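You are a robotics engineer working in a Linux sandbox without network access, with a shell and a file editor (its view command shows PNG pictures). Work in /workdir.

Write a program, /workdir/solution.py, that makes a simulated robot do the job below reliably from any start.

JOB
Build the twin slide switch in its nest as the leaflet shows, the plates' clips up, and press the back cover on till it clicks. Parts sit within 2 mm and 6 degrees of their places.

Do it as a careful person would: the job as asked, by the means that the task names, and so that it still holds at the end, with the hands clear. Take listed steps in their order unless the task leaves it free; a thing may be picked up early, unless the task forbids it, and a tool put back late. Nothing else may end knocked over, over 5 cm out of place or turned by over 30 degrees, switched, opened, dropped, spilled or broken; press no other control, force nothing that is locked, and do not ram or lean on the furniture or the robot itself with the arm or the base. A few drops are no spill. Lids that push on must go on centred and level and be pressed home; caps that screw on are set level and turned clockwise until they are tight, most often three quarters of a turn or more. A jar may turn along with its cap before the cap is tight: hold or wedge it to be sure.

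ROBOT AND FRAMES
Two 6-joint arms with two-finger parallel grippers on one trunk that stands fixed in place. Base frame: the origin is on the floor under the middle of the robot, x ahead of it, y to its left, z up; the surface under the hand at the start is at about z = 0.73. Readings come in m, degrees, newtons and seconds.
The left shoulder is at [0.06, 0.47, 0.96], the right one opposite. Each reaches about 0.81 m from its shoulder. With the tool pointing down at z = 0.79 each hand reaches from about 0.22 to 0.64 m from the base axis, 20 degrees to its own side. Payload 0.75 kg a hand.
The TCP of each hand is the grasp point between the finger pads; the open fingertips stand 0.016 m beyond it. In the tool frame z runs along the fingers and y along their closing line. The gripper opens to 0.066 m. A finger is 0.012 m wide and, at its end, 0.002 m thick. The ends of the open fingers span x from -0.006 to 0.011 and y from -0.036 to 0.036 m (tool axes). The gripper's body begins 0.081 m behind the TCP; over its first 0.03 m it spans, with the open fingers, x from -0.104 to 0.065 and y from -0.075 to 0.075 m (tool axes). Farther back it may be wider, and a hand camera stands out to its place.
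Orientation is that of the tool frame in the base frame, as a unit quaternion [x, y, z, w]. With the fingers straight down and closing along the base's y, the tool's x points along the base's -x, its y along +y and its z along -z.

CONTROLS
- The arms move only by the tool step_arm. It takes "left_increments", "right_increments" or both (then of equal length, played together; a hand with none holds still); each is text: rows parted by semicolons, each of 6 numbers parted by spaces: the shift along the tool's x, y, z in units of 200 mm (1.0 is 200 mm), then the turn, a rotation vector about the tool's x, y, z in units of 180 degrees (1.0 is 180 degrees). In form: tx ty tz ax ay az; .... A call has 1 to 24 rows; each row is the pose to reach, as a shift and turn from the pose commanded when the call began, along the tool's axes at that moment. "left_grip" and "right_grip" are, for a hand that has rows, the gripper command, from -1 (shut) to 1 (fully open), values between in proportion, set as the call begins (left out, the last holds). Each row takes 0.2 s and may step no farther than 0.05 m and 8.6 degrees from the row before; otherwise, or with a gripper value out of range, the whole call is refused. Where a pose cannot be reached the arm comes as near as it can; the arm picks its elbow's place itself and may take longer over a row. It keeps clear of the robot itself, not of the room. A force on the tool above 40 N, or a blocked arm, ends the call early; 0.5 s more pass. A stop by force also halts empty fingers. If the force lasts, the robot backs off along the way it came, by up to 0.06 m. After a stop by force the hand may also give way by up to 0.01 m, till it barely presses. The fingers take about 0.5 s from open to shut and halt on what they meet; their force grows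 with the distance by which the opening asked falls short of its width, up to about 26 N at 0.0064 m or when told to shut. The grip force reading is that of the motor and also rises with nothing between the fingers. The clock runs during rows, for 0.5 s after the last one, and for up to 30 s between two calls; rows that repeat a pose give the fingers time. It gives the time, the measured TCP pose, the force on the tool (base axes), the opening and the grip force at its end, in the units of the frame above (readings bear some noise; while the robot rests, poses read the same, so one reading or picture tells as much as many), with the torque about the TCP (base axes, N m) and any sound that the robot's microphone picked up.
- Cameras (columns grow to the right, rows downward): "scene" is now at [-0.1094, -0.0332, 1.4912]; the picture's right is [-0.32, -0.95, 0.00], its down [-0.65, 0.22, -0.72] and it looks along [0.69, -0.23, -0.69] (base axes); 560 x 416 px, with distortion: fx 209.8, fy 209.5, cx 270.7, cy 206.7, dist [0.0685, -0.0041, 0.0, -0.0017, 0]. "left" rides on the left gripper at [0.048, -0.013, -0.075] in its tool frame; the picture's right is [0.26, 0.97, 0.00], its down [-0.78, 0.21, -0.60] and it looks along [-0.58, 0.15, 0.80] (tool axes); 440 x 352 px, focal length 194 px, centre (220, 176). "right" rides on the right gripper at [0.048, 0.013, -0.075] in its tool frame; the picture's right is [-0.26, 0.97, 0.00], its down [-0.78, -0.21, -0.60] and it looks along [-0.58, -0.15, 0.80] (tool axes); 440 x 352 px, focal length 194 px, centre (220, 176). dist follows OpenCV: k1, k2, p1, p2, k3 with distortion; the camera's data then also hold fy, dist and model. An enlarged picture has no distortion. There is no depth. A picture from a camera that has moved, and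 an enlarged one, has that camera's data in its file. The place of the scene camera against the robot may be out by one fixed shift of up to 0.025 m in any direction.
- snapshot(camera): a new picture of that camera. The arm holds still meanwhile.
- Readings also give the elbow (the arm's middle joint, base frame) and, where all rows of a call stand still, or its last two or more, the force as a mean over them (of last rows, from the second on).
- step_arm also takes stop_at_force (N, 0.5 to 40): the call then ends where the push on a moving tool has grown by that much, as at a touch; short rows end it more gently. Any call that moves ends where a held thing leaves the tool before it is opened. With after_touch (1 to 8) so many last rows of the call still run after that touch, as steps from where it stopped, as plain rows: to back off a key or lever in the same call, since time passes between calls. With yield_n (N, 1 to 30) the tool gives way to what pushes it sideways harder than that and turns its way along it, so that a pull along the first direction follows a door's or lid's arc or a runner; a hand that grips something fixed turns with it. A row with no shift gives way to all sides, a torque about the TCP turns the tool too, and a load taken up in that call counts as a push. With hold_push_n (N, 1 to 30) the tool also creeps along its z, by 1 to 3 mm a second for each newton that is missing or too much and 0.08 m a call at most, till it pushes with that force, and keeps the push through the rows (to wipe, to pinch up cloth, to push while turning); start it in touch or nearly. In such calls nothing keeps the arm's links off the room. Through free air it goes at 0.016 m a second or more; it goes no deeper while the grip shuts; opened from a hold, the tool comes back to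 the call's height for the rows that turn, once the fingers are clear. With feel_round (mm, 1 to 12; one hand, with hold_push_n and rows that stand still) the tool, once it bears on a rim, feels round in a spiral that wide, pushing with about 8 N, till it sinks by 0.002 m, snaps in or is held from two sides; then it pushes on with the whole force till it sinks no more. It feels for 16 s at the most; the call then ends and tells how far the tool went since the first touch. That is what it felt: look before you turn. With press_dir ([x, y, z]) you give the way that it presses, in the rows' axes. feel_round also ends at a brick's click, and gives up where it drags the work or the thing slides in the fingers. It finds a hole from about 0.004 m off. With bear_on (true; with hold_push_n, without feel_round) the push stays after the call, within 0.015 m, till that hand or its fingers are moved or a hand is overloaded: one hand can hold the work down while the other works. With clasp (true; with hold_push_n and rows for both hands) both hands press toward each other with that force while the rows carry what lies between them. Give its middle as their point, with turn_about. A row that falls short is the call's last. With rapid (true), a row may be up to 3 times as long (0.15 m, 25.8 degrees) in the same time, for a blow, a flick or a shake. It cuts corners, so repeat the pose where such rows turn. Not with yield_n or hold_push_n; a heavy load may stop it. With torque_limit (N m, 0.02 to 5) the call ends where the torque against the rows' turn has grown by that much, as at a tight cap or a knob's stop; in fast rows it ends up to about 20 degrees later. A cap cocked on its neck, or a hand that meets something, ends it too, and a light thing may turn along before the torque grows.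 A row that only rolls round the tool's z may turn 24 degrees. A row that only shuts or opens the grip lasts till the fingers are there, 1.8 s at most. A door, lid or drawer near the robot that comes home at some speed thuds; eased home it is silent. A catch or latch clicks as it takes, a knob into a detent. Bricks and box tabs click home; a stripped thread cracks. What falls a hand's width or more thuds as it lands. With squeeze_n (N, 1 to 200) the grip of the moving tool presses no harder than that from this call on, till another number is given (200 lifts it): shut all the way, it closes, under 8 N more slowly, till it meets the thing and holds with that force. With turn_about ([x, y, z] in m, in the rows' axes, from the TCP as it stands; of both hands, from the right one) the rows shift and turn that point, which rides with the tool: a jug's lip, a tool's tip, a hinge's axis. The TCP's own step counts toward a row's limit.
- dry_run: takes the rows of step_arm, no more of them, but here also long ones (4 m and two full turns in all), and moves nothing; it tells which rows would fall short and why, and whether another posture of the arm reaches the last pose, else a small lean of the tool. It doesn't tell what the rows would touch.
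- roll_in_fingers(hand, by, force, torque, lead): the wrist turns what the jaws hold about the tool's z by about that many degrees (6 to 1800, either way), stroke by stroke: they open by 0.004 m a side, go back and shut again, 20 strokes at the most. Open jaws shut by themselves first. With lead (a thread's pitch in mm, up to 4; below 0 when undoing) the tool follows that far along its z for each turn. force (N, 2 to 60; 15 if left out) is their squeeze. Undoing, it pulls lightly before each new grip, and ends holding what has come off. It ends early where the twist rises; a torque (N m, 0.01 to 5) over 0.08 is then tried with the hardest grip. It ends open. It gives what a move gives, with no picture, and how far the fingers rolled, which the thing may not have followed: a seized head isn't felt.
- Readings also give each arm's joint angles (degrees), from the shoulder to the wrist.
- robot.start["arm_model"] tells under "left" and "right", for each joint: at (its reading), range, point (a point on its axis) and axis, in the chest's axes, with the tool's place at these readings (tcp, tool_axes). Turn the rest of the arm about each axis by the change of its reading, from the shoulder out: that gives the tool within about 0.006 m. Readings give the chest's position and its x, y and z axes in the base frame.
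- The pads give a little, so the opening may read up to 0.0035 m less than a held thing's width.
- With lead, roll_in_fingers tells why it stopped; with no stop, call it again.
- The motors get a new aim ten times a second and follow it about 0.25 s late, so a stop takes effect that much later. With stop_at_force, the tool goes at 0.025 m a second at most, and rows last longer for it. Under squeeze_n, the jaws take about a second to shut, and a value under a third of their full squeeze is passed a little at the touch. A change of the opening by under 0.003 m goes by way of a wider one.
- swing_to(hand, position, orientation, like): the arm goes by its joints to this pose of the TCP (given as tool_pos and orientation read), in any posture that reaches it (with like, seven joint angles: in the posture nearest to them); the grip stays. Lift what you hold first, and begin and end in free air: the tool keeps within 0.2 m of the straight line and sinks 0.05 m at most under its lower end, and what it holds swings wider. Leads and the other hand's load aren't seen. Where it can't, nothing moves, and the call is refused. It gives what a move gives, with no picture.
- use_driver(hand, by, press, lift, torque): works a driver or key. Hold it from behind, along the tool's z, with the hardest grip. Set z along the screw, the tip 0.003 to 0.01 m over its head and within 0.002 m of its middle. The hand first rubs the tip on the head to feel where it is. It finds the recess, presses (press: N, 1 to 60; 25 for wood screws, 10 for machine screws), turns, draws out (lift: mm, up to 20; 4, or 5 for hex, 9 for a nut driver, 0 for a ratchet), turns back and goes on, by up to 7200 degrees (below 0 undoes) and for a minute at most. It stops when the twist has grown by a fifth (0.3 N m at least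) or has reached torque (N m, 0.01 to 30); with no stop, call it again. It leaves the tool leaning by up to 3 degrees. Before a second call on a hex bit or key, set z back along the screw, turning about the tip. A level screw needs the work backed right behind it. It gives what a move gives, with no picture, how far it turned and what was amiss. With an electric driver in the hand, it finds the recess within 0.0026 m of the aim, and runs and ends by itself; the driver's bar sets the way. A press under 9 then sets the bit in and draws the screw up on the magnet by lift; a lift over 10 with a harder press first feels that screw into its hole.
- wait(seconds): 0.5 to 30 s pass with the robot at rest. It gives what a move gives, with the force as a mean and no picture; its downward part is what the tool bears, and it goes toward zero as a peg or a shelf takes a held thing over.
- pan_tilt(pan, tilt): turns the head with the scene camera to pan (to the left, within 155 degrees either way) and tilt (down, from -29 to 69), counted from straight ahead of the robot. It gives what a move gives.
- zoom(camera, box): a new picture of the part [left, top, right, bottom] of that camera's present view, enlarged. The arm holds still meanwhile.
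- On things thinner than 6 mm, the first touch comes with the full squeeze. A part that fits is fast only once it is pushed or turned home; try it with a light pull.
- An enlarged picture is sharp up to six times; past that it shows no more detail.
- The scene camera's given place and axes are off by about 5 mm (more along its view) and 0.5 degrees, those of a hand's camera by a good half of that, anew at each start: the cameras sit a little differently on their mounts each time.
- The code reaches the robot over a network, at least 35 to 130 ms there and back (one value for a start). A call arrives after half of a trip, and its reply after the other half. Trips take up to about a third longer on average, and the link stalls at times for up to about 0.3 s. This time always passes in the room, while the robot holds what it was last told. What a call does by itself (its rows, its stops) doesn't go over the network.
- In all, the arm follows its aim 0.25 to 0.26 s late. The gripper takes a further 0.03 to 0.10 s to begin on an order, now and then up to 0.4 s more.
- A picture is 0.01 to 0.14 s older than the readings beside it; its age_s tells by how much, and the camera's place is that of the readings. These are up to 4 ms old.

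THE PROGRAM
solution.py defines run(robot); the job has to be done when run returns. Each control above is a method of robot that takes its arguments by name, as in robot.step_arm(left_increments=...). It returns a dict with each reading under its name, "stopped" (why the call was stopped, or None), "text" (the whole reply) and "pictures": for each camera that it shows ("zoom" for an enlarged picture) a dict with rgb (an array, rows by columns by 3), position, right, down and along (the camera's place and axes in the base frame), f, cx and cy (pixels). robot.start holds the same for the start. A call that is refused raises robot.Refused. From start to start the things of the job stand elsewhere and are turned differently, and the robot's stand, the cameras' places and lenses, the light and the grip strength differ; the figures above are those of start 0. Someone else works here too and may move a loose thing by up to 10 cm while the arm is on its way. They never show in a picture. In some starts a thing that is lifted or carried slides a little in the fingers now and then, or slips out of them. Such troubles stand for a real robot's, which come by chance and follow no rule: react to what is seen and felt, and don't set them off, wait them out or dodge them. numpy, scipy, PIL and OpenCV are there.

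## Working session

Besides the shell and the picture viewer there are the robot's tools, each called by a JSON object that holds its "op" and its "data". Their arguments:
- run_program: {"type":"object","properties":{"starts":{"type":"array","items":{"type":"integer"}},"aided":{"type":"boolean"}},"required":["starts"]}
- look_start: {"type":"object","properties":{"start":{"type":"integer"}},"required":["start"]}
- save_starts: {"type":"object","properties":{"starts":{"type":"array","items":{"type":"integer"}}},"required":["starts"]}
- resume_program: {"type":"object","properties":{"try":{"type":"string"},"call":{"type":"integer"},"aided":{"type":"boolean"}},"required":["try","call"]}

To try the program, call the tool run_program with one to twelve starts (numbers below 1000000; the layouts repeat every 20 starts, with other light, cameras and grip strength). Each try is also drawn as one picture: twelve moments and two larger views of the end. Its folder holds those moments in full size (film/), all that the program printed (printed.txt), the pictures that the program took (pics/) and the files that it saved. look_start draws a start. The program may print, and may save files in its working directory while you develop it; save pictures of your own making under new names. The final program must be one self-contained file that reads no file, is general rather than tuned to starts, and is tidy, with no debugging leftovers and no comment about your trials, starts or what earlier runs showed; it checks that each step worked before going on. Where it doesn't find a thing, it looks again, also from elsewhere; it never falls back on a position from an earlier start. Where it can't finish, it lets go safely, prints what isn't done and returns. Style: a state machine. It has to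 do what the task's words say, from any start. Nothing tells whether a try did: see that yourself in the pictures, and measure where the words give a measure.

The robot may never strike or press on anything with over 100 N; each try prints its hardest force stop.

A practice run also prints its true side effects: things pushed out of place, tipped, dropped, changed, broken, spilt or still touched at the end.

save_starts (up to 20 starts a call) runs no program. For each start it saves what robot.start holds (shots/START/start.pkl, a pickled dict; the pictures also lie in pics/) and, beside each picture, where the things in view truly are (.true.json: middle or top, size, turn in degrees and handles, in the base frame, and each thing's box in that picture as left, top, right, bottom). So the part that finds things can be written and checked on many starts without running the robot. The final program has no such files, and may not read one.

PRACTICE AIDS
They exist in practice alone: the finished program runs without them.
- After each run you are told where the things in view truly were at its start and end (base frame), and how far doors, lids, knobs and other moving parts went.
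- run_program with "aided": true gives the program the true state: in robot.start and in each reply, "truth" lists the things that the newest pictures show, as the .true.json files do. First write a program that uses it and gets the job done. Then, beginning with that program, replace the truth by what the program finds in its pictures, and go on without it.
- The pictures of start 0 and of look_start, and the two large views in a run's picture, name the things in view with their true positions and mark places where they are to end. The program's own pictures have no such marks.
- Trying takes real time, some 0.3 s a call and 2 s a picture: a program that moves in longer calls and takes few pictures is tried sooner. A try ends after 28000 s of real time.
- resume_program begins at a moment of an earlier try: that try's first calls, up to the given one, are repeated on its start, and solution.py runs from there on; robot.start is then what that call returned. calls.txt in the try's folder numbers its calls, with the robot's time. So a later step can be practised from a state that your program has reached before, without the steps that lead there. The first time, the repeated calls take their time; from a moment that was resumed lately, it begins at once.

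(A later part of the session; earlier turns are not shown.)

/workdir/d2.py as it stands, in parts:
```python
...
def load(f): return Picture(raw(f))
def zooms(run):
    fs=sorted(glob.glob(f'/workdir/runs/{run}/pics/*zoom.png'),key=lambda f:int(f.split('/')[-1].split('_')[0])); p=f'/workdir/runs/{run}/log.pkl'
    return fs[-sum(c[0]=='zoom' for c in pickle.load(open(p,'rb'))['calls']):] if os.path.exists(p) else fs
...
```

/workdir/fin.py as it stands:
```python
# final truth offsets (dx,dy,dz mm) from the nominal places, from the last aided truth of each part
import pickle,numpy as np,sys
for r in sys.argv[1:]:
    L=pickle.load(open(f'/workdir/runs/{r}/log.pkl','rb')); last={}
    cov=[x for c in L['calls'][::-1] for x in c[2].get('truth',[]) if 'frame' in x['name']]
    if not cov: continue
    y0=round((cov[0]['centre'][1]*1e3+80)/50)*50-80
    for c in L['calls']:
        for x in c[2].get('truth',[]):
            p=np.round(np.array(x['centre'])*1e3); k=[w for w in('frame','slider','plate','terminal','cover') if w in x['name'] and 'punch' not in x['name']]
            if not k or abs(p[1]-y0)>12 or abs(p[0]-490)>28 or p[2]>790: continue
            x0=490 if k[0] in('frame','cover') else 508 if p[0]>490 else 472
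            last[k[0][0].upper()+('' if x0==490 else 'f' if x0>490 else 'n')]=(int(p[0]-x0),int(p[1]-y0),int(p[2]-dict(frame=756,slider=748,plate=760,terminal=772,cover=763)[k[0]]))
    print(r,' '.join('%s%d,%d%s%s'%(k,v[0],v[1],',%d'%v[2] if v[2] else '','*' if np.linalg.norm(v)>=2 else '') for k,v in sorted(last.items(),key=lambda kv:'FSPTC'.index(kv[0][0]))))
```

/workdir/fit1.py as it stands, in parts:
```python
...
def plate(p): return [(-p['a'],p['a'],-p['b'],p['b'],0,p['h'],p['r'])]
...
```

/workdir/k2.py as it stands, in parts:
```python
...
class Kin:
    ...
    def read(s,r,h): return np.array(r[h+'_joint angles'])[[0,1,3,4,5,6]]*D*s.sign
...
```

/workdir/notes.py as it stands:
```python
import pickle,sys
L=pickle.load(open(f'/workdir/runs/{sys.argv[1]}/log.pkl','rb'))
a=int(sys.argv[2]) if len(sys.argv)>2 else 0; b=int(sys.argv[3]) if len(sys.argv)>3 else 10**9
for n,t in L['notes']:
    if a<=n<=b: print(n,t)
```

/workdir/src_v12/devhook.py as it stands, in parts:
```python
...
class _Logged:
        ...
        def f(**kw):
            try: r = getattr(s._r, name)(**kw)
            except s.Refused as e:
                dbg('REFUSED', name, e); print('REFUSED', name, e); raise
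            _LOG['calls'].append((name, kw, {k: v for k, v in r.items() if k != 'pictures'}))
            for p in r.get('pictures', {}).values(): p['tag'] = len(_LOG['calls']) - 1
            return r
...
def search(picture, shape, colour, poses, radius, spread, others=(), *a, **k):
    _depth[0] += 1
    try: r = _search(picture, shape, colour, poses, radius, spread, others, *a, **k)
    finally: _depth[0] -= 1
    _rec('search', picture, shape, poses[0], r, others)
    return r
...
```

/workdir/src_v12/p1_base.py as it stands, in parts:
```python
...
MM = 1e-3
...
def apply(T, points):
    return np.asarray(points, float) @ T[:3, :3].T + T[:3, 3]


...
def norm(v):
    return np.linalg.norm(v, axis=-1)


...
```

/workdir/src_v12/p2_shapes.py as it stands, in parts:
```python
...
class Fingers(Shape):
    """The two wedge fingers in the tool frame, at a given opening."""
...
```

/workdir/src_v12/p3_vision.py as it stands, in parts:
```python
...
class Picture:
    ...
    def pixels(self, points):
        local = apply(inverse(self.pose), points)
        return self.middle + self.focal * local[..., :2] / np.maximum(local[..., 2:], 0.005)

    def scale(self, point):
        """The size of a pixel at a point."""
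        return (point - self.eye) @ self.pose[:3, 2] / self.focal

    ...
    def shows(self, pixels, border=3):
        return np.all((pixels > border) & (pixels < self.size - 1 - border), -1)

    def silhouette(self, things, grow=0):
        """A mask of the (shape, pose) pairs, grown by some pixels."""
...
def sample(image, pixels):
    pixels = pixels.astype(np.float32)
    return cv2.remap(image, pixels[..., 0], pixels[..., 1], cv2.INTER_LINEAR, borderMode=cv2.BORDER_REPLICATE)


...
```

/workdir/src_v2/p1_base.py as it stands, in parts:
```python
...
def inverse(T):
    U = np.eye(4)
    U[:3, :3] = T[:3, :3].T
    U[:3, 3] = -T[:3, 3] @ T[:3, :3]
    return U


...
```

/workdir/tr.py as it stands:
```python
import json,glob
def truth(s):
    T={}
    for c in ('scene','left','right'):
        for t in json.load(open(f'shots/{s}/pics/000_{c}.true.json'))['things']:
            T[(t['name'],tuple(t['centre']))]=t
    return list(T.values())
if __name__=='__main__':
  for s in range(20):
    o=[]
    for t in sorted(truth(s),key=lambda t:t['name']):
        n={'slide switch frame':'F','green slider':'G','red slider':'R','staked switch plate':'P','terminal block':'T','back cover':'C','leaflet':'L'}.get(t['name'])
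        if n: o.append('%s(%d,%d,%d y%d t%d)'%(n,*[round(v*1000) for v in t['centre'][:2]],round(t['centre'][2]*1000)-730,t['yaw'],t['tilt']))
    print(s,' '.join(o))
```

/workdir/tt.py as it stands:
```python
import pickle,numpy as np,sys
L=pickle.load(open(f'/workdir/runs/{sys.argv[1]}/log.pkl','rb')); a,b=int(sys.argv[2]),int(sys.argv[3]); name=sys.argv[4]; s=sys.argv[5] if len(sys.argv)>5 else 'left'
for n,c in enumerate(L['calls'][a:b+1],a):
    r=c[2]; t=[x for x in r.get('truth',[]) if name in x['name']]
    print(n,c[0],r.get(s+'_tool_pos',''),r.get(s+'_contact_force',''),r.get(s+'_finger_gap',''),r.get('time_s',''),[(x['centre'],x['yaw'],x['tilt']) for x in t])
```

```bash
cd /workdir && python3 notes.py 039_start100407 172 225 | grep -vE "learn|bias|fixture|near|lower_to|sink miss|swing end|frame q" | cut -c1-150 | head -40; python3 tt.py 039_start100407 179 182 plate | cut -c1-230
```

```text
172   low look q 0.84 [ 0.05  0.08  0.26 -0.05  0.05 -0.15]
176   gap 15.5 of 16.9
176 LIFT t=330
179   in hand q 0.80 moved [ 0.02  0.29 -0.68 -0.14 -0.28  0.14] gap 15.5
179 CARRY t=334
181   HEARD thud
181   STOPPED stopped in row 8 (left hand): the held thing left the tool; the commanded pose is now the measured one
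181 TROUBLE the left arm was held up
181 RECOVER t=342
185 CHOOSE t=348
185   part switch plate pick cost 6.0 left lean 5 (on part 5) width 37 open 49 q [-46.  60.  49.   3.  73.  34.]
185 APPROACH t=348
188   located q 0.40 [466.7  81.7 762.6] yaw -179 tilt 0 options 0.14/0.41 -0.07/0.00 -0.14/0.13 -0.20/0.00 -0.02/0.18 0.24/0.44 0.13/0.40 0.20/0.40 0
191     candidate back cover [ 667. -121.  743.] q 0.31 seen 0.74
191     candidate back cover [714.  75. 743.] q 0.23 seen 0.81
191     candidate back cover [473.  67. 743.] q 0.22 seen 0.79
191     candidate back cover [325.  62. 743.] q 0.10 seen 0.41
191     candidate terminal block [ 484. -242.  739.] q 0.71 seen 1.00
191     candidate terminal block [ 587. -128.  739.] q 0.82 seen 1.00
191     candidate terminal block [ 484. -242.  739.] q 0.71 seen 1.00
191     candidate terminal block [ 652. -231.  738.] q 0.43 seen 0.86
191     candidate switch plate [459.  44. 737.] q 0.72 seen 1.00
191     candidate switch plate [482.   1. 743.] q 0.89 seen 1.00
191     candidate switch plate [459.  44. 737.] q 0.72 seen 1.00
191     candidate switch plate [ 651. -105.  737.] q 0.32 seen 1.00
191     candidate switch plate [691. 120. 737.] q 0.30 seen 0.98
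191     candidate switch plate [675.  64. 737.] q 0.25 seen 1.00
191     candidate switch plate [ 647. -122.  737.] q 0.30 seen 1.00
191     candidate switch plate [321.  59. 737.] q 0.48 seen 0.38
191     candidate switch plate [ 723. -208.  737.] q 0.20 seen 0.87
191     candidate switch plate [531.  20. 738.] q 0.41 seen 0.57
191   review ter[ 587 -128  739] ter[ 484 -242  739] swi[482   1 743] swi[459  44 737] | dropped swi[481   1 744] ter[ 585 -127  739] ter[ 482 -239  7
191 CHOOSE t=365
191   part switch plate pick cost 6.2 left lean 10 (on part 30) width 37 open 49 q [-45.  56.  58.  -9.  57.  49.]
191 APPROACH t=365
194   located q 0.52 [459.2  41.8 732.4] yaw -0 tilt 0 options 0.29/0.36 0.52/0.52 0.38/0.45
194   pick cost 4.0 left lean 0 (on part 0) width 17 open 23 q [-48.  64.  45.  -0.  70. 133.]
194 APPROACH t=376
197   located q 0.73 [458.   44.2 732.6] yaw 180 tilt 0 options 0.66/0.73 0.73/0.73 0.53/0.60
197   pick cost 2.8 left lean 0 (on part 0) width 17 open 23 q [-47.  63.  46.  -0.  70. 133.]
179 zoom     [([0.353, -0.028, 0.79], 0.0, 1), ([0.56, -0.635, 0.743], -87.0, 0)]
180 step_arm [0.437, 0.0501, 0.8874] [7.4, -8.5, -2.6] 0.0155 340.3 [([0.437, 0.056, 0.87], 152.0, 1), ([0.56, -0.635, 0.743], -87.0, 0)]
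181 step_arm [0.4589, 0.0724, 0.8871] [-12.2, 13.0, -4.0] 0.0 342.3 [([0.459, 0.045, 0.732], 180.0, 180), ([0.56, -0.635, 0.743], -87.0, 0)]
182 swing_to [0.4593, 0.072, 0.8874] [2.3, -1.4, -0.7] 0.0 343.2 [([0.459, 0.045, 0.732], 180.0, 180), ([0.56, -0.635, 0.743], -87.0, 0)]
```

```bash
cd /workdir && python3 - <<'E'
s=open('fin.py').read()
s=s.replace("last={}","last={}; bad={}").replace("""    print(r,' '.join""","""            key=k[0][0].upper()+('' if x0==490 else 'f' if x0>490 else 'n')
            yaw=(x['yaw']+90+180)%360-180 if k[0]=='plate' else x['yaw']%180-90
            bad[key]=' BAD %s yaw %s tilt %s'%(x['name'],x['yaw'],x['tilt']) if abs(yaw)>4 or x['tilt']>4 or k[0]=='slider' and ('red' in x['name'])!=(x0>490) else ''
    print(r,''.join(bad.values()),'' if len(last)==8 else 'BAD count',' '.join""")
open('fin.py','w').write(s)
E
python3 fin.py $(ls runs | grep -E "^03[4-9]_") | grep BAD | cut -c1-200; for r in $(ls runs | grep -E "^03[0-9]_"); do python3 notes.py $r 2>/dev/null | grep "HEARD thud" | sed "s/^/$r /"; done; cat drops.py
```

```text
035_start60118  BAD count F-1,0 Sf-1,-1,1
035_start61219  BAD count F-1,-5,3*
036_start70802  BAD staked switch plate yaw -90.0 tilt 180  F0,-1 Sf1,-1 Sn0,0 Pf1,-2* Pn0,0 Tf0,-1 Tn1,0 C0,-1
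039_start100407  BAD staked switch plate yaw -89.0 tilt 180  F0,0 Sf0,1 Sn0,1 Pf0,1 Pn0,1 Tf0,0 Tn0,1 C0,0
033_start35007 86   HEARD thud
036_start70802 226   HEARD thud
039_start100407 181   HEARD thud


# ---- practice harness: lets the held part fall once in some steps
_SPARE = [[0.4042, 0.2776, 1.0398], [0.3359, 0.1131, 1.0446]]
_plan = {}
def _drop(job, phase):
    if not _plan:
        p = job.robot.start['left_tool_pos']; g = np.random.default_rng(int(abs(p[0] * 1e4 + p[1] * 1e7 + p[2] * 1e9)))
        _plan['-'] = None
        if min(norm(np.subtract(p, s)) for s in _SPARE) > 0.002:
            _plan.update({n: g.choice(['lift', 'carry', 'carry', 'hover', 'low']) for n in g.choice(np.arange(1, 9), 4, replace=False)})
    if _plan.get(len(job.steps)) == phase:
        del _plan[len(job.steps)]
        dbg('TROUBLE DROP', phase, np.round(job.held[:3, 3] / MM)); job.arm.jaws(job.pick.width + 8 * MM); job.arm.jaws(0)
        raise Trouble('dropped')
_carry, _align, _insert = Job.carry, Job.align, Job.insert
def carry(self):
    _drop(self, 'lift')
    if _plan.get(len(self.steps)) == 'carry':
        glide = Arm.glide
        def part(arm, path, **k):
            Arm.glide = glide; glide(arm, path[:1 + int(len(path) * np.random.default_rng(len(path)).uniform(0.2, 0.8))]); _drop(self, 'carry')
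        Arm.glide = part
    return _carry(self)
def align(self):
    _drop(self, 'hover'); return _align(self)
def insert(self):
    _drop(self, 'low'); return _insert(self)
Job.carry, Job.align, Job.insert = carry, align, insert
```

```bash
cd /workdir && python3 notes.py 039_start100407 197 250 | grep -E "located|low look|in hand|SEATED|lips|t=" | cut -c1-110 | head -24; RAW=1 W=400 python3 multi.py 039_100407@179 039_100407@194 039_100407@197 $(python3 notes.py 039_start100407 198 260 | grep -E "low look|in hand|SEATED" | awk '{print "039_100407@"$1}' | sed -n '1p;2p;4p;5p;6p')
```

```text
197   located q 0.73 [458.   44.2 732.6] yaw 180 tilt 0 options 0.66/0.73 0.73/0.73 0.53/0.60
197 GRIP t=383
200   low look q 0.67 [-0.02 -0.16  0.04 -0.02  0.13 -0.18]
204 LIFT t=393
207   in hand q 0.60 moved [ 0.18  0.32 -0.21 -0.05 -0.41  0.88] gap 15.6
207 CARRY t=397
208 ALIGN t=402
210   in hand q 0.57 moved [ 0.06  0.06 -0.33 -0.   -0.03  0.  ] gap 15.6
216   in hand q 0.58 moved [-0.11  0.02  0.55  0.   -0.04 -0.  ] gap 15.5
216 INSERT t=411
223 ENGAGE t=419
229   in hand q 0.50 moved [-0.4  -0.01  0.14 -0.   -0.04 -0.  ] gap 15.5
229 CENTRE t=442
234 RELEASE t=471
236 INSPECT t=475
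238   SEATED switch plate q 0.56 [-0.7   0.4   0.06  0.   -0.02  1.08]
238     lips [0.91 0.76]
238 CHOOSE t=476
238 APPROACH t=476
244   located q 0.93 [481.    0.3 742.8] yaw -88 tilt 41 options 0.86/0.93 -0.20/0.00 0.34/0.61 0.51/0.71 0.86
244 GRIP t=497
247   low look q 0.94 [ 0.2   0.34 -0.15 -0.06  0.05 -0.02]
```

View /tmp/m.png

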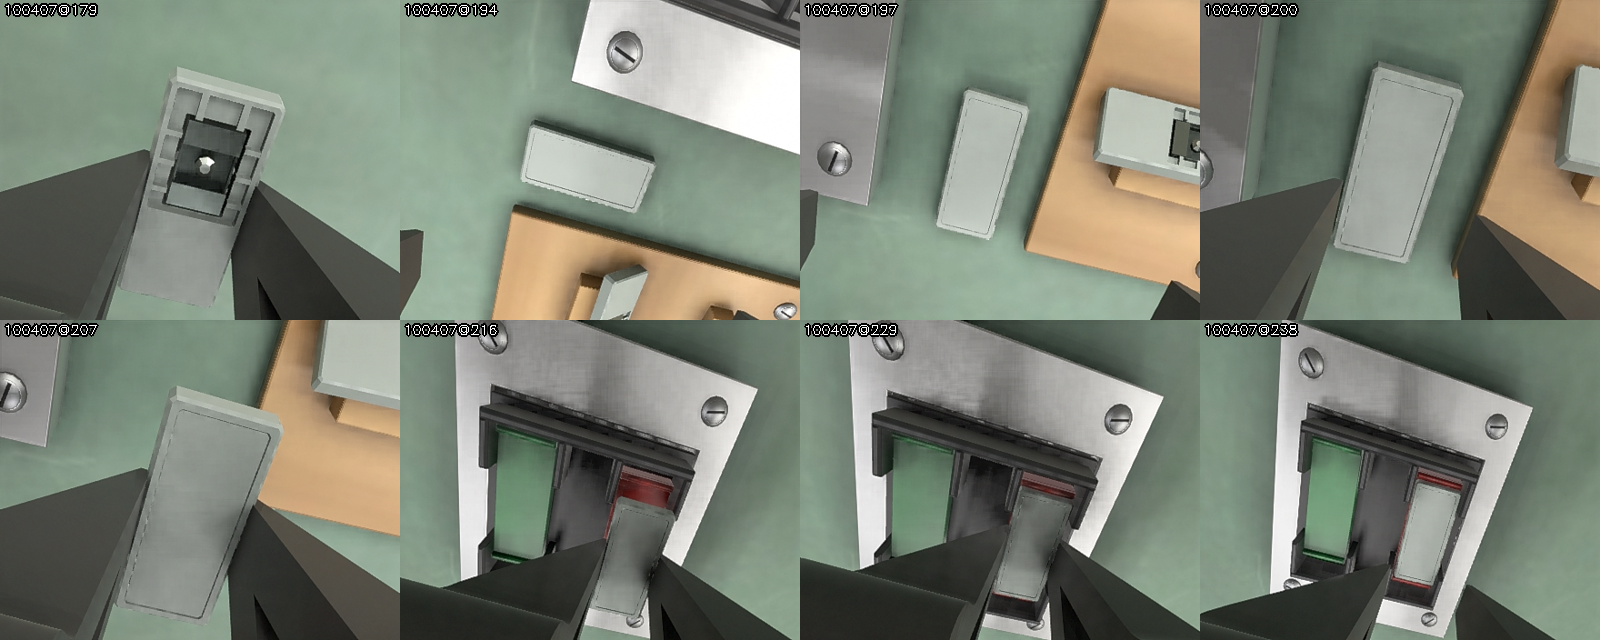

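```bash
cd /workdir && cat > t_blank.py <<'E'
from d2 import *
import re
def pattern(picture, plate, others):
    spots = np.dstack([*np.mgrid[-14:14.1:0.5, -5:5.1:0.5], np.full((57, 21), 2.4)]) * MM
    spots[..., 2] += 2.4 * MM * np.sign(apply(inverse(plate), picture.eye)[2])
    world = apply(plate, spots)
    shade = np.log(sample(picture.smooth, picture.pixels(world)).mean(2) + 8)
    detail = np.abs(shade - cv2.GaussianBlur(shade, (0, 0), 2.5))
    free = picture.shows(picture.pixels(world)) & ~picture.silhouette(others[:1], 3 * MM / picture.scale(plate[:3, 3]))[tuple(np.clip(picture.pixels(world).astype(int), 0, picture.size - 1).T[::-1])].T
    return (np.percentile(detail[free], 80) if free.sum() > 50 else -1), free.mean()
out=[]
for r in sorted(glob.glob('runs/03[3-9]_*'))[int(sys.argv[1])::2]:
    run=r[5:]; L=pickle.load(open(r+'/log.pkl','rb')); Zs=dict(zip([n for n,c in enumerate(L['calls']) if c[0]=='zoom'],zooms(run)))
    sh=lambda n: Fingers(n[1]) if isinstance(n,tuple) else globals()[n]
    for n,t in L['notes']:
        k=t.split()[0]
        if k not in('located','low','SEATED'): continue
        fs=[f for f in L['fits'] if f['tag']==n and f['shape']=='PLATE']
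        if not fs: continue
        q=float(re.search(r'q (\S+)',t).group(1)); f=min(fs[::-1],key=lambda f:abs(f['q']-q))
        if q<0.45: continue
        T=[x for x in L['calls'][n][2].get('truth',[]) if 'switch plate' in x['name']]
        if not T: continue
        T=min(T,key=lambda x:norm(np.array(x['centre'])-f['pose'][:3,3]))
        pic=load(Zs[n]); pic.pose=f['cam']
        out.append((run,n,k,q,T['tilt'],*pattern(pic,f['pose'],[(sh(a),b) for a,b in f['others']]),pic.scale(f['pose'][:3,3])/MM))
pickle.dump(out,open('/tmp/blank%s.pkl'%sys.argv[1],'wb'))
E
export OMP_NUM_THREADS=1 OPENBLAS_NUM_THREADS=1; python3 t_blank.py 0 & python3 t_blank.py 1; wait; python3 - <<'E'
import pickle,numpy as np
o=pickle.load(open('/tmp/blank0.pkl','rb'))+pickle.load(open('/tmp/blank1.pkl','rb'))
for k in('located','low','SEATED'):
    u=sorted([x for x in o if x[2]==k and x[4]<100],key=lambda x:x[5]); print(k,len(u),np.round(np.percentile([x[5] for x in u],[0,1,5,50]),3))
    for x in u[:3]: print('   up',x[:5],np.round(x[5:],3))
    for x in o:
        if x[2]==k and x[4]>=100: print('   DOWN',x[:5],np.round(x[5:],3))
E
```

```text
located 305 [0.117 0.146 0.155 0.205]
   up ('036_start71906', 266, 'located', 0.91, 44) [0.117 1.    0.36 ]
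   up ('039_start99306', 343, 'located', 0.67, 0) [0.122 1.    0.378]
   up ('039_start99306', 274, 'located', 0.89, 44) [0.127 1.    0.38 ]
   DOWN ('036_start70802', 245, 'located', 0.72, 180) [0.008 1.    0.216]
   DOWN ('039_start100407', 194, 'located', 0.52, 180) [0.005 1.    0.275]
   DOWN ('039_start100407', 197, 'located', 0.73, 180) [0.004 1.    0.248]
low 291 [0.167 0.175 0.192 0.249]
   up ('039_start97101', 212, 'low', 0.81, 0) [0.167 1.    0.191]
   up ('035_start54506', 286, 'low', 0.9, 44) [0.168 1.    0.179]
   up ('039_start99306', 346, 'low', 0.81, 0) [0.17  1.    0.175]
   DOWN ('036_start70802', 248, 'low', 0.54, 180) [0.006 1.    0.158]
   DOWN ('039_start100407', 200, 'low', 0.67, 180) [0.007 1.    0.181]
SEATED 163 [0.125 0.131 0.144 0.184]
   up ('034_start47800', 340, 'SEATED', 0.75, 0) [0.125 1.    0.362]
   up ('039_start99306', 358, 'SEATED', 0.84, 0) [0.127 1.    0.366]
   up ('037_start83100', 308, 'SEATED', 0.81, 0) [0.133 1.    0.381]
   DOWN ('036_start70802', 308, 'SEATED', 0.63, 180) [0.006 0.947 0.36 ]
   DOWN ('039_start100407', 238, 'SEATED', 0.56, 180) [0.006 1.    0.354]
```

```bash
cd /workdir && ls && wc -l src/* && cat build.sh
```

```text
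__pycache__
a_.py
an1.py
an10.py
an11.py
an12.py
an13.py
an14.py
an15.py
an16.py
an17.py
an18.py
an19.py
an2.py
an20.py
an21.py
an22.py
an23.py
an24.py
an3.py
an4.py
an5.py
an6.py
an7.py
an8.py
an9.py
b_.py
big.py
body.py
brief.py
build.sh
c_.py
ch.py
cmp.py
cover_map.py
crop.py
d2.py
dev.py
dims.py
dr.py
drift.py
drops.py
ed.py
ev.py
fake.py
fin.py
fit1.py
fit2.py
fl.py
k2.py
kin.py
lib0.py
lips.py
mk_hand.py
mont.py
multi.py
mv.py
notes.py
pics
pl.py
pr.py
replay.py
runs
seats.py
shots
show.py
sl.py
slides.py
solution.py
src
src_v1
src_v10
src_v11
src_v12
src_v2
src_v3
src_v4
src_v5
src_v6
src_v7
src_v8
src_v9
start0
t1.py
t_blank.py
t_first.py
t_first2.py
t_first3.py
t_first4.py
t_hand.py
t_lip.py
t_lip2.py
t_lip3.py
t_loc.py
t_nudge.py
t_route.py
t_rv.py
t_sc.py
t_sq.py
t_survey.py
t_sv.py
thaw.py
tl.py
tr.py
tt.py
unused.py
vis.py
    64 src/devhook.py
    33 src/devjob.py
    84 src/p1_base.py
   143 src/p2_shapes.py
   326 src/p3_vision.py
   287 src/p4_arm.py
   414 src/p5_plan.py
   567 src/p6_job.py
  1918 total
#!/bin/bash
# ./build.sh final | dev [EXTRA] | test FILE | resume RUN CALL [EXTRA [STATE]]
cd /workdir
case $1 in
 final) cat src/p[1-9]*.py | grep -v '#DBG$' > solution.py;;
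 dev) cat src/p[1-9]*.py $2 src/devhook.py src/devjob.py > solution.py;;
 test) cat src/p[1-9]*.py $2 src/devhook.py src/devjob.py > solution.py;;
 resume) python3 - $2 $3 $5 > /tmp/resume.py <<'P'
import pickle,sys,base64,json
from PIL import Image
L=pickle.load(open(f'runs/{sys.argv[1]}/log.pkl','rb'))
n,name,blob=[s for s in L['states'] if s[0]==int(sys.argv[2])][0]
V=L.get('views')
print('\nRESUME =',repr((sys.argv[3] if len(sys.argv)>3 else name,base64.b64encode(blob).decode(),V)))
print('resuming',name,file=sys.stderr)
P
  cat src/p[1-9]*.py $4 /tmp/resume.py src/devhook.py src/devjob.py > solution.py;;
esac
python3 -m py_compile solution.py && wc solution.py
```

```bash
cd /workdir && cat src/p1* src/p2*
```

```text
"""Builds the twin slide switch in its nest: frame, sliders, plates, terminal blocks, cover.

The scene camera maps the bench. The hand cameras measure every part, its place in the fingers
and its seat by fitting edge models. A state machine (class Job) picks, seats and checks the parts.
"""
from collections import namedtuple
from contextlib import suppress
from itertools import product
from operator import attrgetter

import cv2
import numpy as np
from numpy.linalg import inv as inverse
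from scipy.spatial.transform import Rotation

MM = 1e-3
DEG = np.pi / 180
BENCH = 0.73
X, Y, Z = np.eye(3)
UNITS = np.repeat([MM, DEG], 3)


# ---------------------------------------------------------------- poses (4 x 4 matrices)

def shift(x, y=None, z=None):
    T = np.eye(4)
    T[:3, 3] = x if y is None else (x, y, z)
    return T


def above(pose, height):
    return shift(height * Z) @ pose


def turn(vector, about=(0, 0, 0)):
    """The rotation by a rotation vector about a point."""
    T = np.eye(4)
    T[:3, :3] = cv2.Rodrigues(np.asarray(vector, float))[0]
    T[:3, 3] = about - T[:3, :3] @ about
    return T


def apply(T, points):
    return np.asarray(points, float) @ T[:3, :3].T + T[:3, 3]


def rotvec(T):
    return Rotation.from_matrix(T[:3, :3]).as_rotvec()


def norm(v):
    return np.linalg.norm(v, axis=-1)


def angle(A, B):
    return np.arccos(np.clip((np.sum(A[:3, :3] * B[:3, :3]) - 1) / 2, -1, 1))


def difference(A, B):
    """The shift and the rotation vector that lead from B to A."""
    return np.r_[A[:3, 3] - B[:3, 3], rotvec(A @ inverse(B))]


def blend(A, B, share):
    """The pose that lies the given share of the way from A to B."""
    T = A @ turn(share * rotvec(inverse(A) @ B))
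    T[:3, 3] += share * (B[:3, 3] - A[:3, 3])
    return T


def ramp(value, middle, width):
    return np.clip((value - middle) / width + 0.5, 0, 1)


HALF_TURN = turn(np.pi * Z)


def lies_flat(pose):
    return np.abs(pose[2, :3]).max() > 0.99


def facing_away(pose):
    """Of the two poses of a symmetric thing, the one whose y points away from the robot."""
    return max((pose, pose @ HALF_TURN), key=lambda T: T[0, 1])


# ---------------------------------------------------------------- shapes of the things

class Shape:
    """A union of boxes (x0, x1, y0, y1, z0, z1, edge radius; mm) with points along its edges.
    Its face is the part of it that shows; polished sides only mirror the mat."""

    def __init__(self, boxes, spacing=1.5, face=None):
        boxes, self.face = np.array(boxes, float) * MM, face or self
        self.low, self.high = boxes[:, 0:6:2], boxes[:, 1:6:2]
        self.centre = (self.low.min(0) + self.high.max(0)) / 2
        self.radius = norm(self.high.max(0) - self.centre)
        self.corners = np.array([list(product(*zip(a, b))) for a, b in zip(self.low, self.high)])
        rows = []
        for low, high, radius in zip(self.low, self.high, boxes[:, 6]):
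            for k, i, j in product(range(3), (-1, 1), (-1, 1)):
                along, u, v = np.roll(np.eye(3), -k, 0) * [[1], [i], [j]]
                count = int((high - low)[k] / (spacing * MM))
                for t in (np.arange(count) + 0.5) / max(count, 1) if count > 1 else ():
                    point = (low + high) / 2 + (high - low) / 2 * (u + v + along * (2 * t - 1))
                    rows.append(np.r_[point, along, u, v, radius])
        rows = np.array(rows)
        point, u, v = rows[:, 0:3], rows[:, 6:9], rows[:, 9:12]
        across, beside_u, beside_v = (self.distance(point + 0.06 * MM * d) < 0 for d in (u + v, u - v, v - u))
        convex = ~(across | beside_u | beside_v)
        keep = convex | (across.astype(int) + beside_u + beside_v == 2)
        outward = np.where((across & beside_u)[:, None], -u, u) + np.where((across & beside_v)[:, None], -v, v)
        self.point, self.along, self.u, self.v = point[keep], rows[keep, 3:6], u[keep], v[keep]
        self.outward, self.convex, self.rounding = outward[keep], convex[keep], (rows[:, 12] * convex)[keep]

    def distance(self, points):
        """How far points lie outside the shape; negative inside."""
        gap = np.maximum(self.low - points[:, None], points[:, None] - self.high)
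        return (norm(np.maximum(gap, 0)) + np.minimum(gap.max(2), 0)).min(1)

    def hides(self, points, eye, grow=0.0):
        """Which of the points the shape hides from an eye."""
        ray = (eye - points + 1e-12)[:, None]
        a, b = (self.low - grow - points[:, None]) / ray, (self.high + grow - points[:, None]) / ray
        enter, leave = np.minimum(a, b).max(2), np.maximum(a, b).min(2)
        return ((leave > np.maximum(enter, 0)) & (enter < 1)).any(1)

    def edges(self, eye, every=1):
        """Points of the edges that an eye sees, their directions (the outside lies to the same hand of all)
        and how well they tend to show."""
        k = np.arange(0, len(self.point), every)
        k = k[~self.hides(self.point[k] + 0.05 * MM * self.outward[k], eye)]
        u, v, rounding = self.u[k], self.v[k], self.rounding[k]
        a, b = (np.sum((eye - self.point[k]) * side, 1) for side in (u, v))
        outline = (a * b < 0) & self.convex[k]
        normal = np.where(outline[:, None], u * np.abs(b)[:, None] + v * np.abs(a)[:, None], u + v)
        points = self.point[k] + rounding[:, None] * (normal / norm(normal)[:, None] - u - v)
        sense = np.sign(np.sum(np.cross(self.along[k], eye - points) * self.outward[k], 1) + 1e-12)
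        return points, self.along[k] * sense[:, None], np.where(outline, 1.0, np.where(rounding > 0, 0.15, 0.5))


class Fingers(Shape):
    """The two wedge fingers in the tool frame, at a given opening."""
    TIP = np.array([3.1, 0, 16]) * MM
    HALF_WIDTH = 4.9 * MM

    def __init__(self, gap, length=40 * MM):
        def section(side, back):
            x0, x1 = -1.8 * MM - 0.367 * back, 8 * MM + 0.198 * back
            y0, y1 = side * (gap / 2 + 0.10 * back), side * (gap / 2 + 1.5 * MM + 0.45 * back)
            return np.array([(x, y, self.TIP[2] - back) for x, y in ((x0, y0), (x1, y0), (x1, y1), (x0, y1))])

        self.centre, self.face, self.planes, rows = self.TIP, self, [], []
        self.corners = np.array([np.r_[section(side, 0), section(side, 70 * MM)] for side in (-1, 1)])
        for side in (-1, 1):
            tip, root = section(side, 0), section(side, length)
            normals = side * np.cross(root - tip, np.roll(tip, -1, 0) - tip)
            normals = np.r_[normals / norm(normals)[:, None], [Z]]
            self.planes.append((normals, np.sum(normals * tip[[0, 1, 2, 3, 0]], 1)))
            for k in range(4):
                for end, other, count in ((root[k], normals[k - 1], 24), (tip[(k + 1) % 4], Z, 2 if k % 2 else 8)):
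                    way = end - tip[k]
                    rows += [np.r_[tip[k] + way * (n + 0.5) / count, way / norm(way), normals[k], other]
                             for n in range(count)]
        self.point, self.along, self.u, self.v = np.split(np.array(rows), 4, axis=1)
        self.outward, self.rounding = self.u + self.v, np.full(len(rows), 1e-6)
        self.convex = self.rounding > 0

    def hides(self, points, eye, grow=0.0):
        hidden = np.zeros(len(points), bool)
        for normals, offsets in self.planes:
            slope = (eye - points) @ normals.T + 1e-12
            t = (offsets + grow - points @ normals.T) / slope
            hidden |= np.where(slope > 0, t, 1).min(1) > np.where(slope < 0, t, 0).max(1)
        return hidden


class Marked(Shape):
    """A shape on whose top some rectangles (x0, x1, half width, z; mm) show."""

    def __init__(self, boxes, rectangles):
        super().__init__(boxes, 1.0)
        rows = []
        for x0, x1, y, z in rectangles:
            corners = np.array([(x0, -y, z), (x1, -y, z), (x1, y, z), (x0, y, z)])
            for corner, side in zip(corners, np.roll(corners, -1, 0) - corners):
                along = side / norm(side)
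                rows += [np.r_[(corner + t * along) * MM, along] for t in np.arange(1, norm(side) - 0.5)]
        self.marks = np.array(rows)

    def edges(self, eye, every=1):
        points, along, weight = super().edges(eye, every)
        marks = self.marks[::every] if eye[2] > 0.3 * norm(eye) else self.marks[:0]
        return np.r_[points, marks[:, :3]], np.r_[along, marks[:, 3:]], np.r_[weight, np.full(len(marks), 0.7)]


def slab(x, y, z0, z1, radius=0.0, at=(0, 0)):
    return [(at[0] - x, at[0] + x, at[1] - y, at[1] + y, z0, z1, radius)]


def holed(x, y, z0, z1, hole_x, hole_y, hole_at):
    """A slab with rectangular holes in a row along y."""
    limits = [-y] + [c + side * hole_y for c in hole_at for side in (-1, 1)] + [y]
    return ([(-x, -hole_x, -y, y, z0, z1, 0), (hole_x, x, -y, y, z0, z1, 0)]
            + [(-hole_x, hole_x, a, b, z0, z1, 0) for a, b in zip(limits[::2], limits[1::2])])


def frame_boxes():
    boxes = holed(29.3, 31.7, 0, 3.65, 9, 5.35, (-18.05, 18.05))
    for side in (-1, 1):
        boxes += slab(1.4, 29.3, 3.65, 20.6, 0.8, (25.6 * side, 0))
        for y in (-28.1, -7.95, 7.95, 28.1):
            boxes += slab(5.95, 1.2, 3.65, 20.6, 0.8, (18.25 * side, y))
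    return boxes


NEST_TOP = Shape(holed(50.05, 42.2, 18.7, 18.8, 30.3, 32.45, (0,)), 2.0)
NEST = Shape(slab(50.05, 42.2, 0, 3.3) + holed(50.05, 42.2, 3.3, 15.8, 15.3, 26.15, (0,))
             + holed(50.05, 42.2, 15.8, 18.8, 30.3, 32.45, (0,)), 2.0, NEST_TOP)
RACK = Shape(slab(32, 54.3, 0, 6) + slab(16.9, 4.3, 6, 14, 0, (0, -24)) + slab(16.9, 4.3, 6, 14, 0, (0, 24)), 2.0)
HOLDER = Shape(holed(32.4, 55.8, 0, 16.85, 6, 6, (-24, 24)), 2.0)
FRAME = Shape(frame_boxes(), 2.0)
SLIDER = Shape(slab(4.9, 4.7, 0, 14, 0.6) + slab(21, 8.4, 14, 21.3, 0.5)
               + slab(1, 8.4, 21.3, 24.3, 0.8, (-20, 0)) + slab(1, 8.4, 21.3, 24.3, 0.8, (20, 0)))
PLATE = Marked(slab(18.6, 8.45, 0, 4.8, 0.8), [(-1.7, 17.4, 7, 4.8), (-1.05, 13.6, 4.7, 3.8)])
TERMINAL = Shape(slab(23.4, 8.4, 0, 8.4, 0.2) + sum((slab(2.35, 0.65, 8.4, 18, 0.2, (x, 0)) for x in (-12, 0, 12)), []))
COVER = Shape(holed(29.3, 31.7, 22.5, 25, 16.6, 2.8, (-18.1, 18.1)) + holed(29.3, 31.7, 0, 22.5, 27.3, 29.6, (0,)), 2.0)
```

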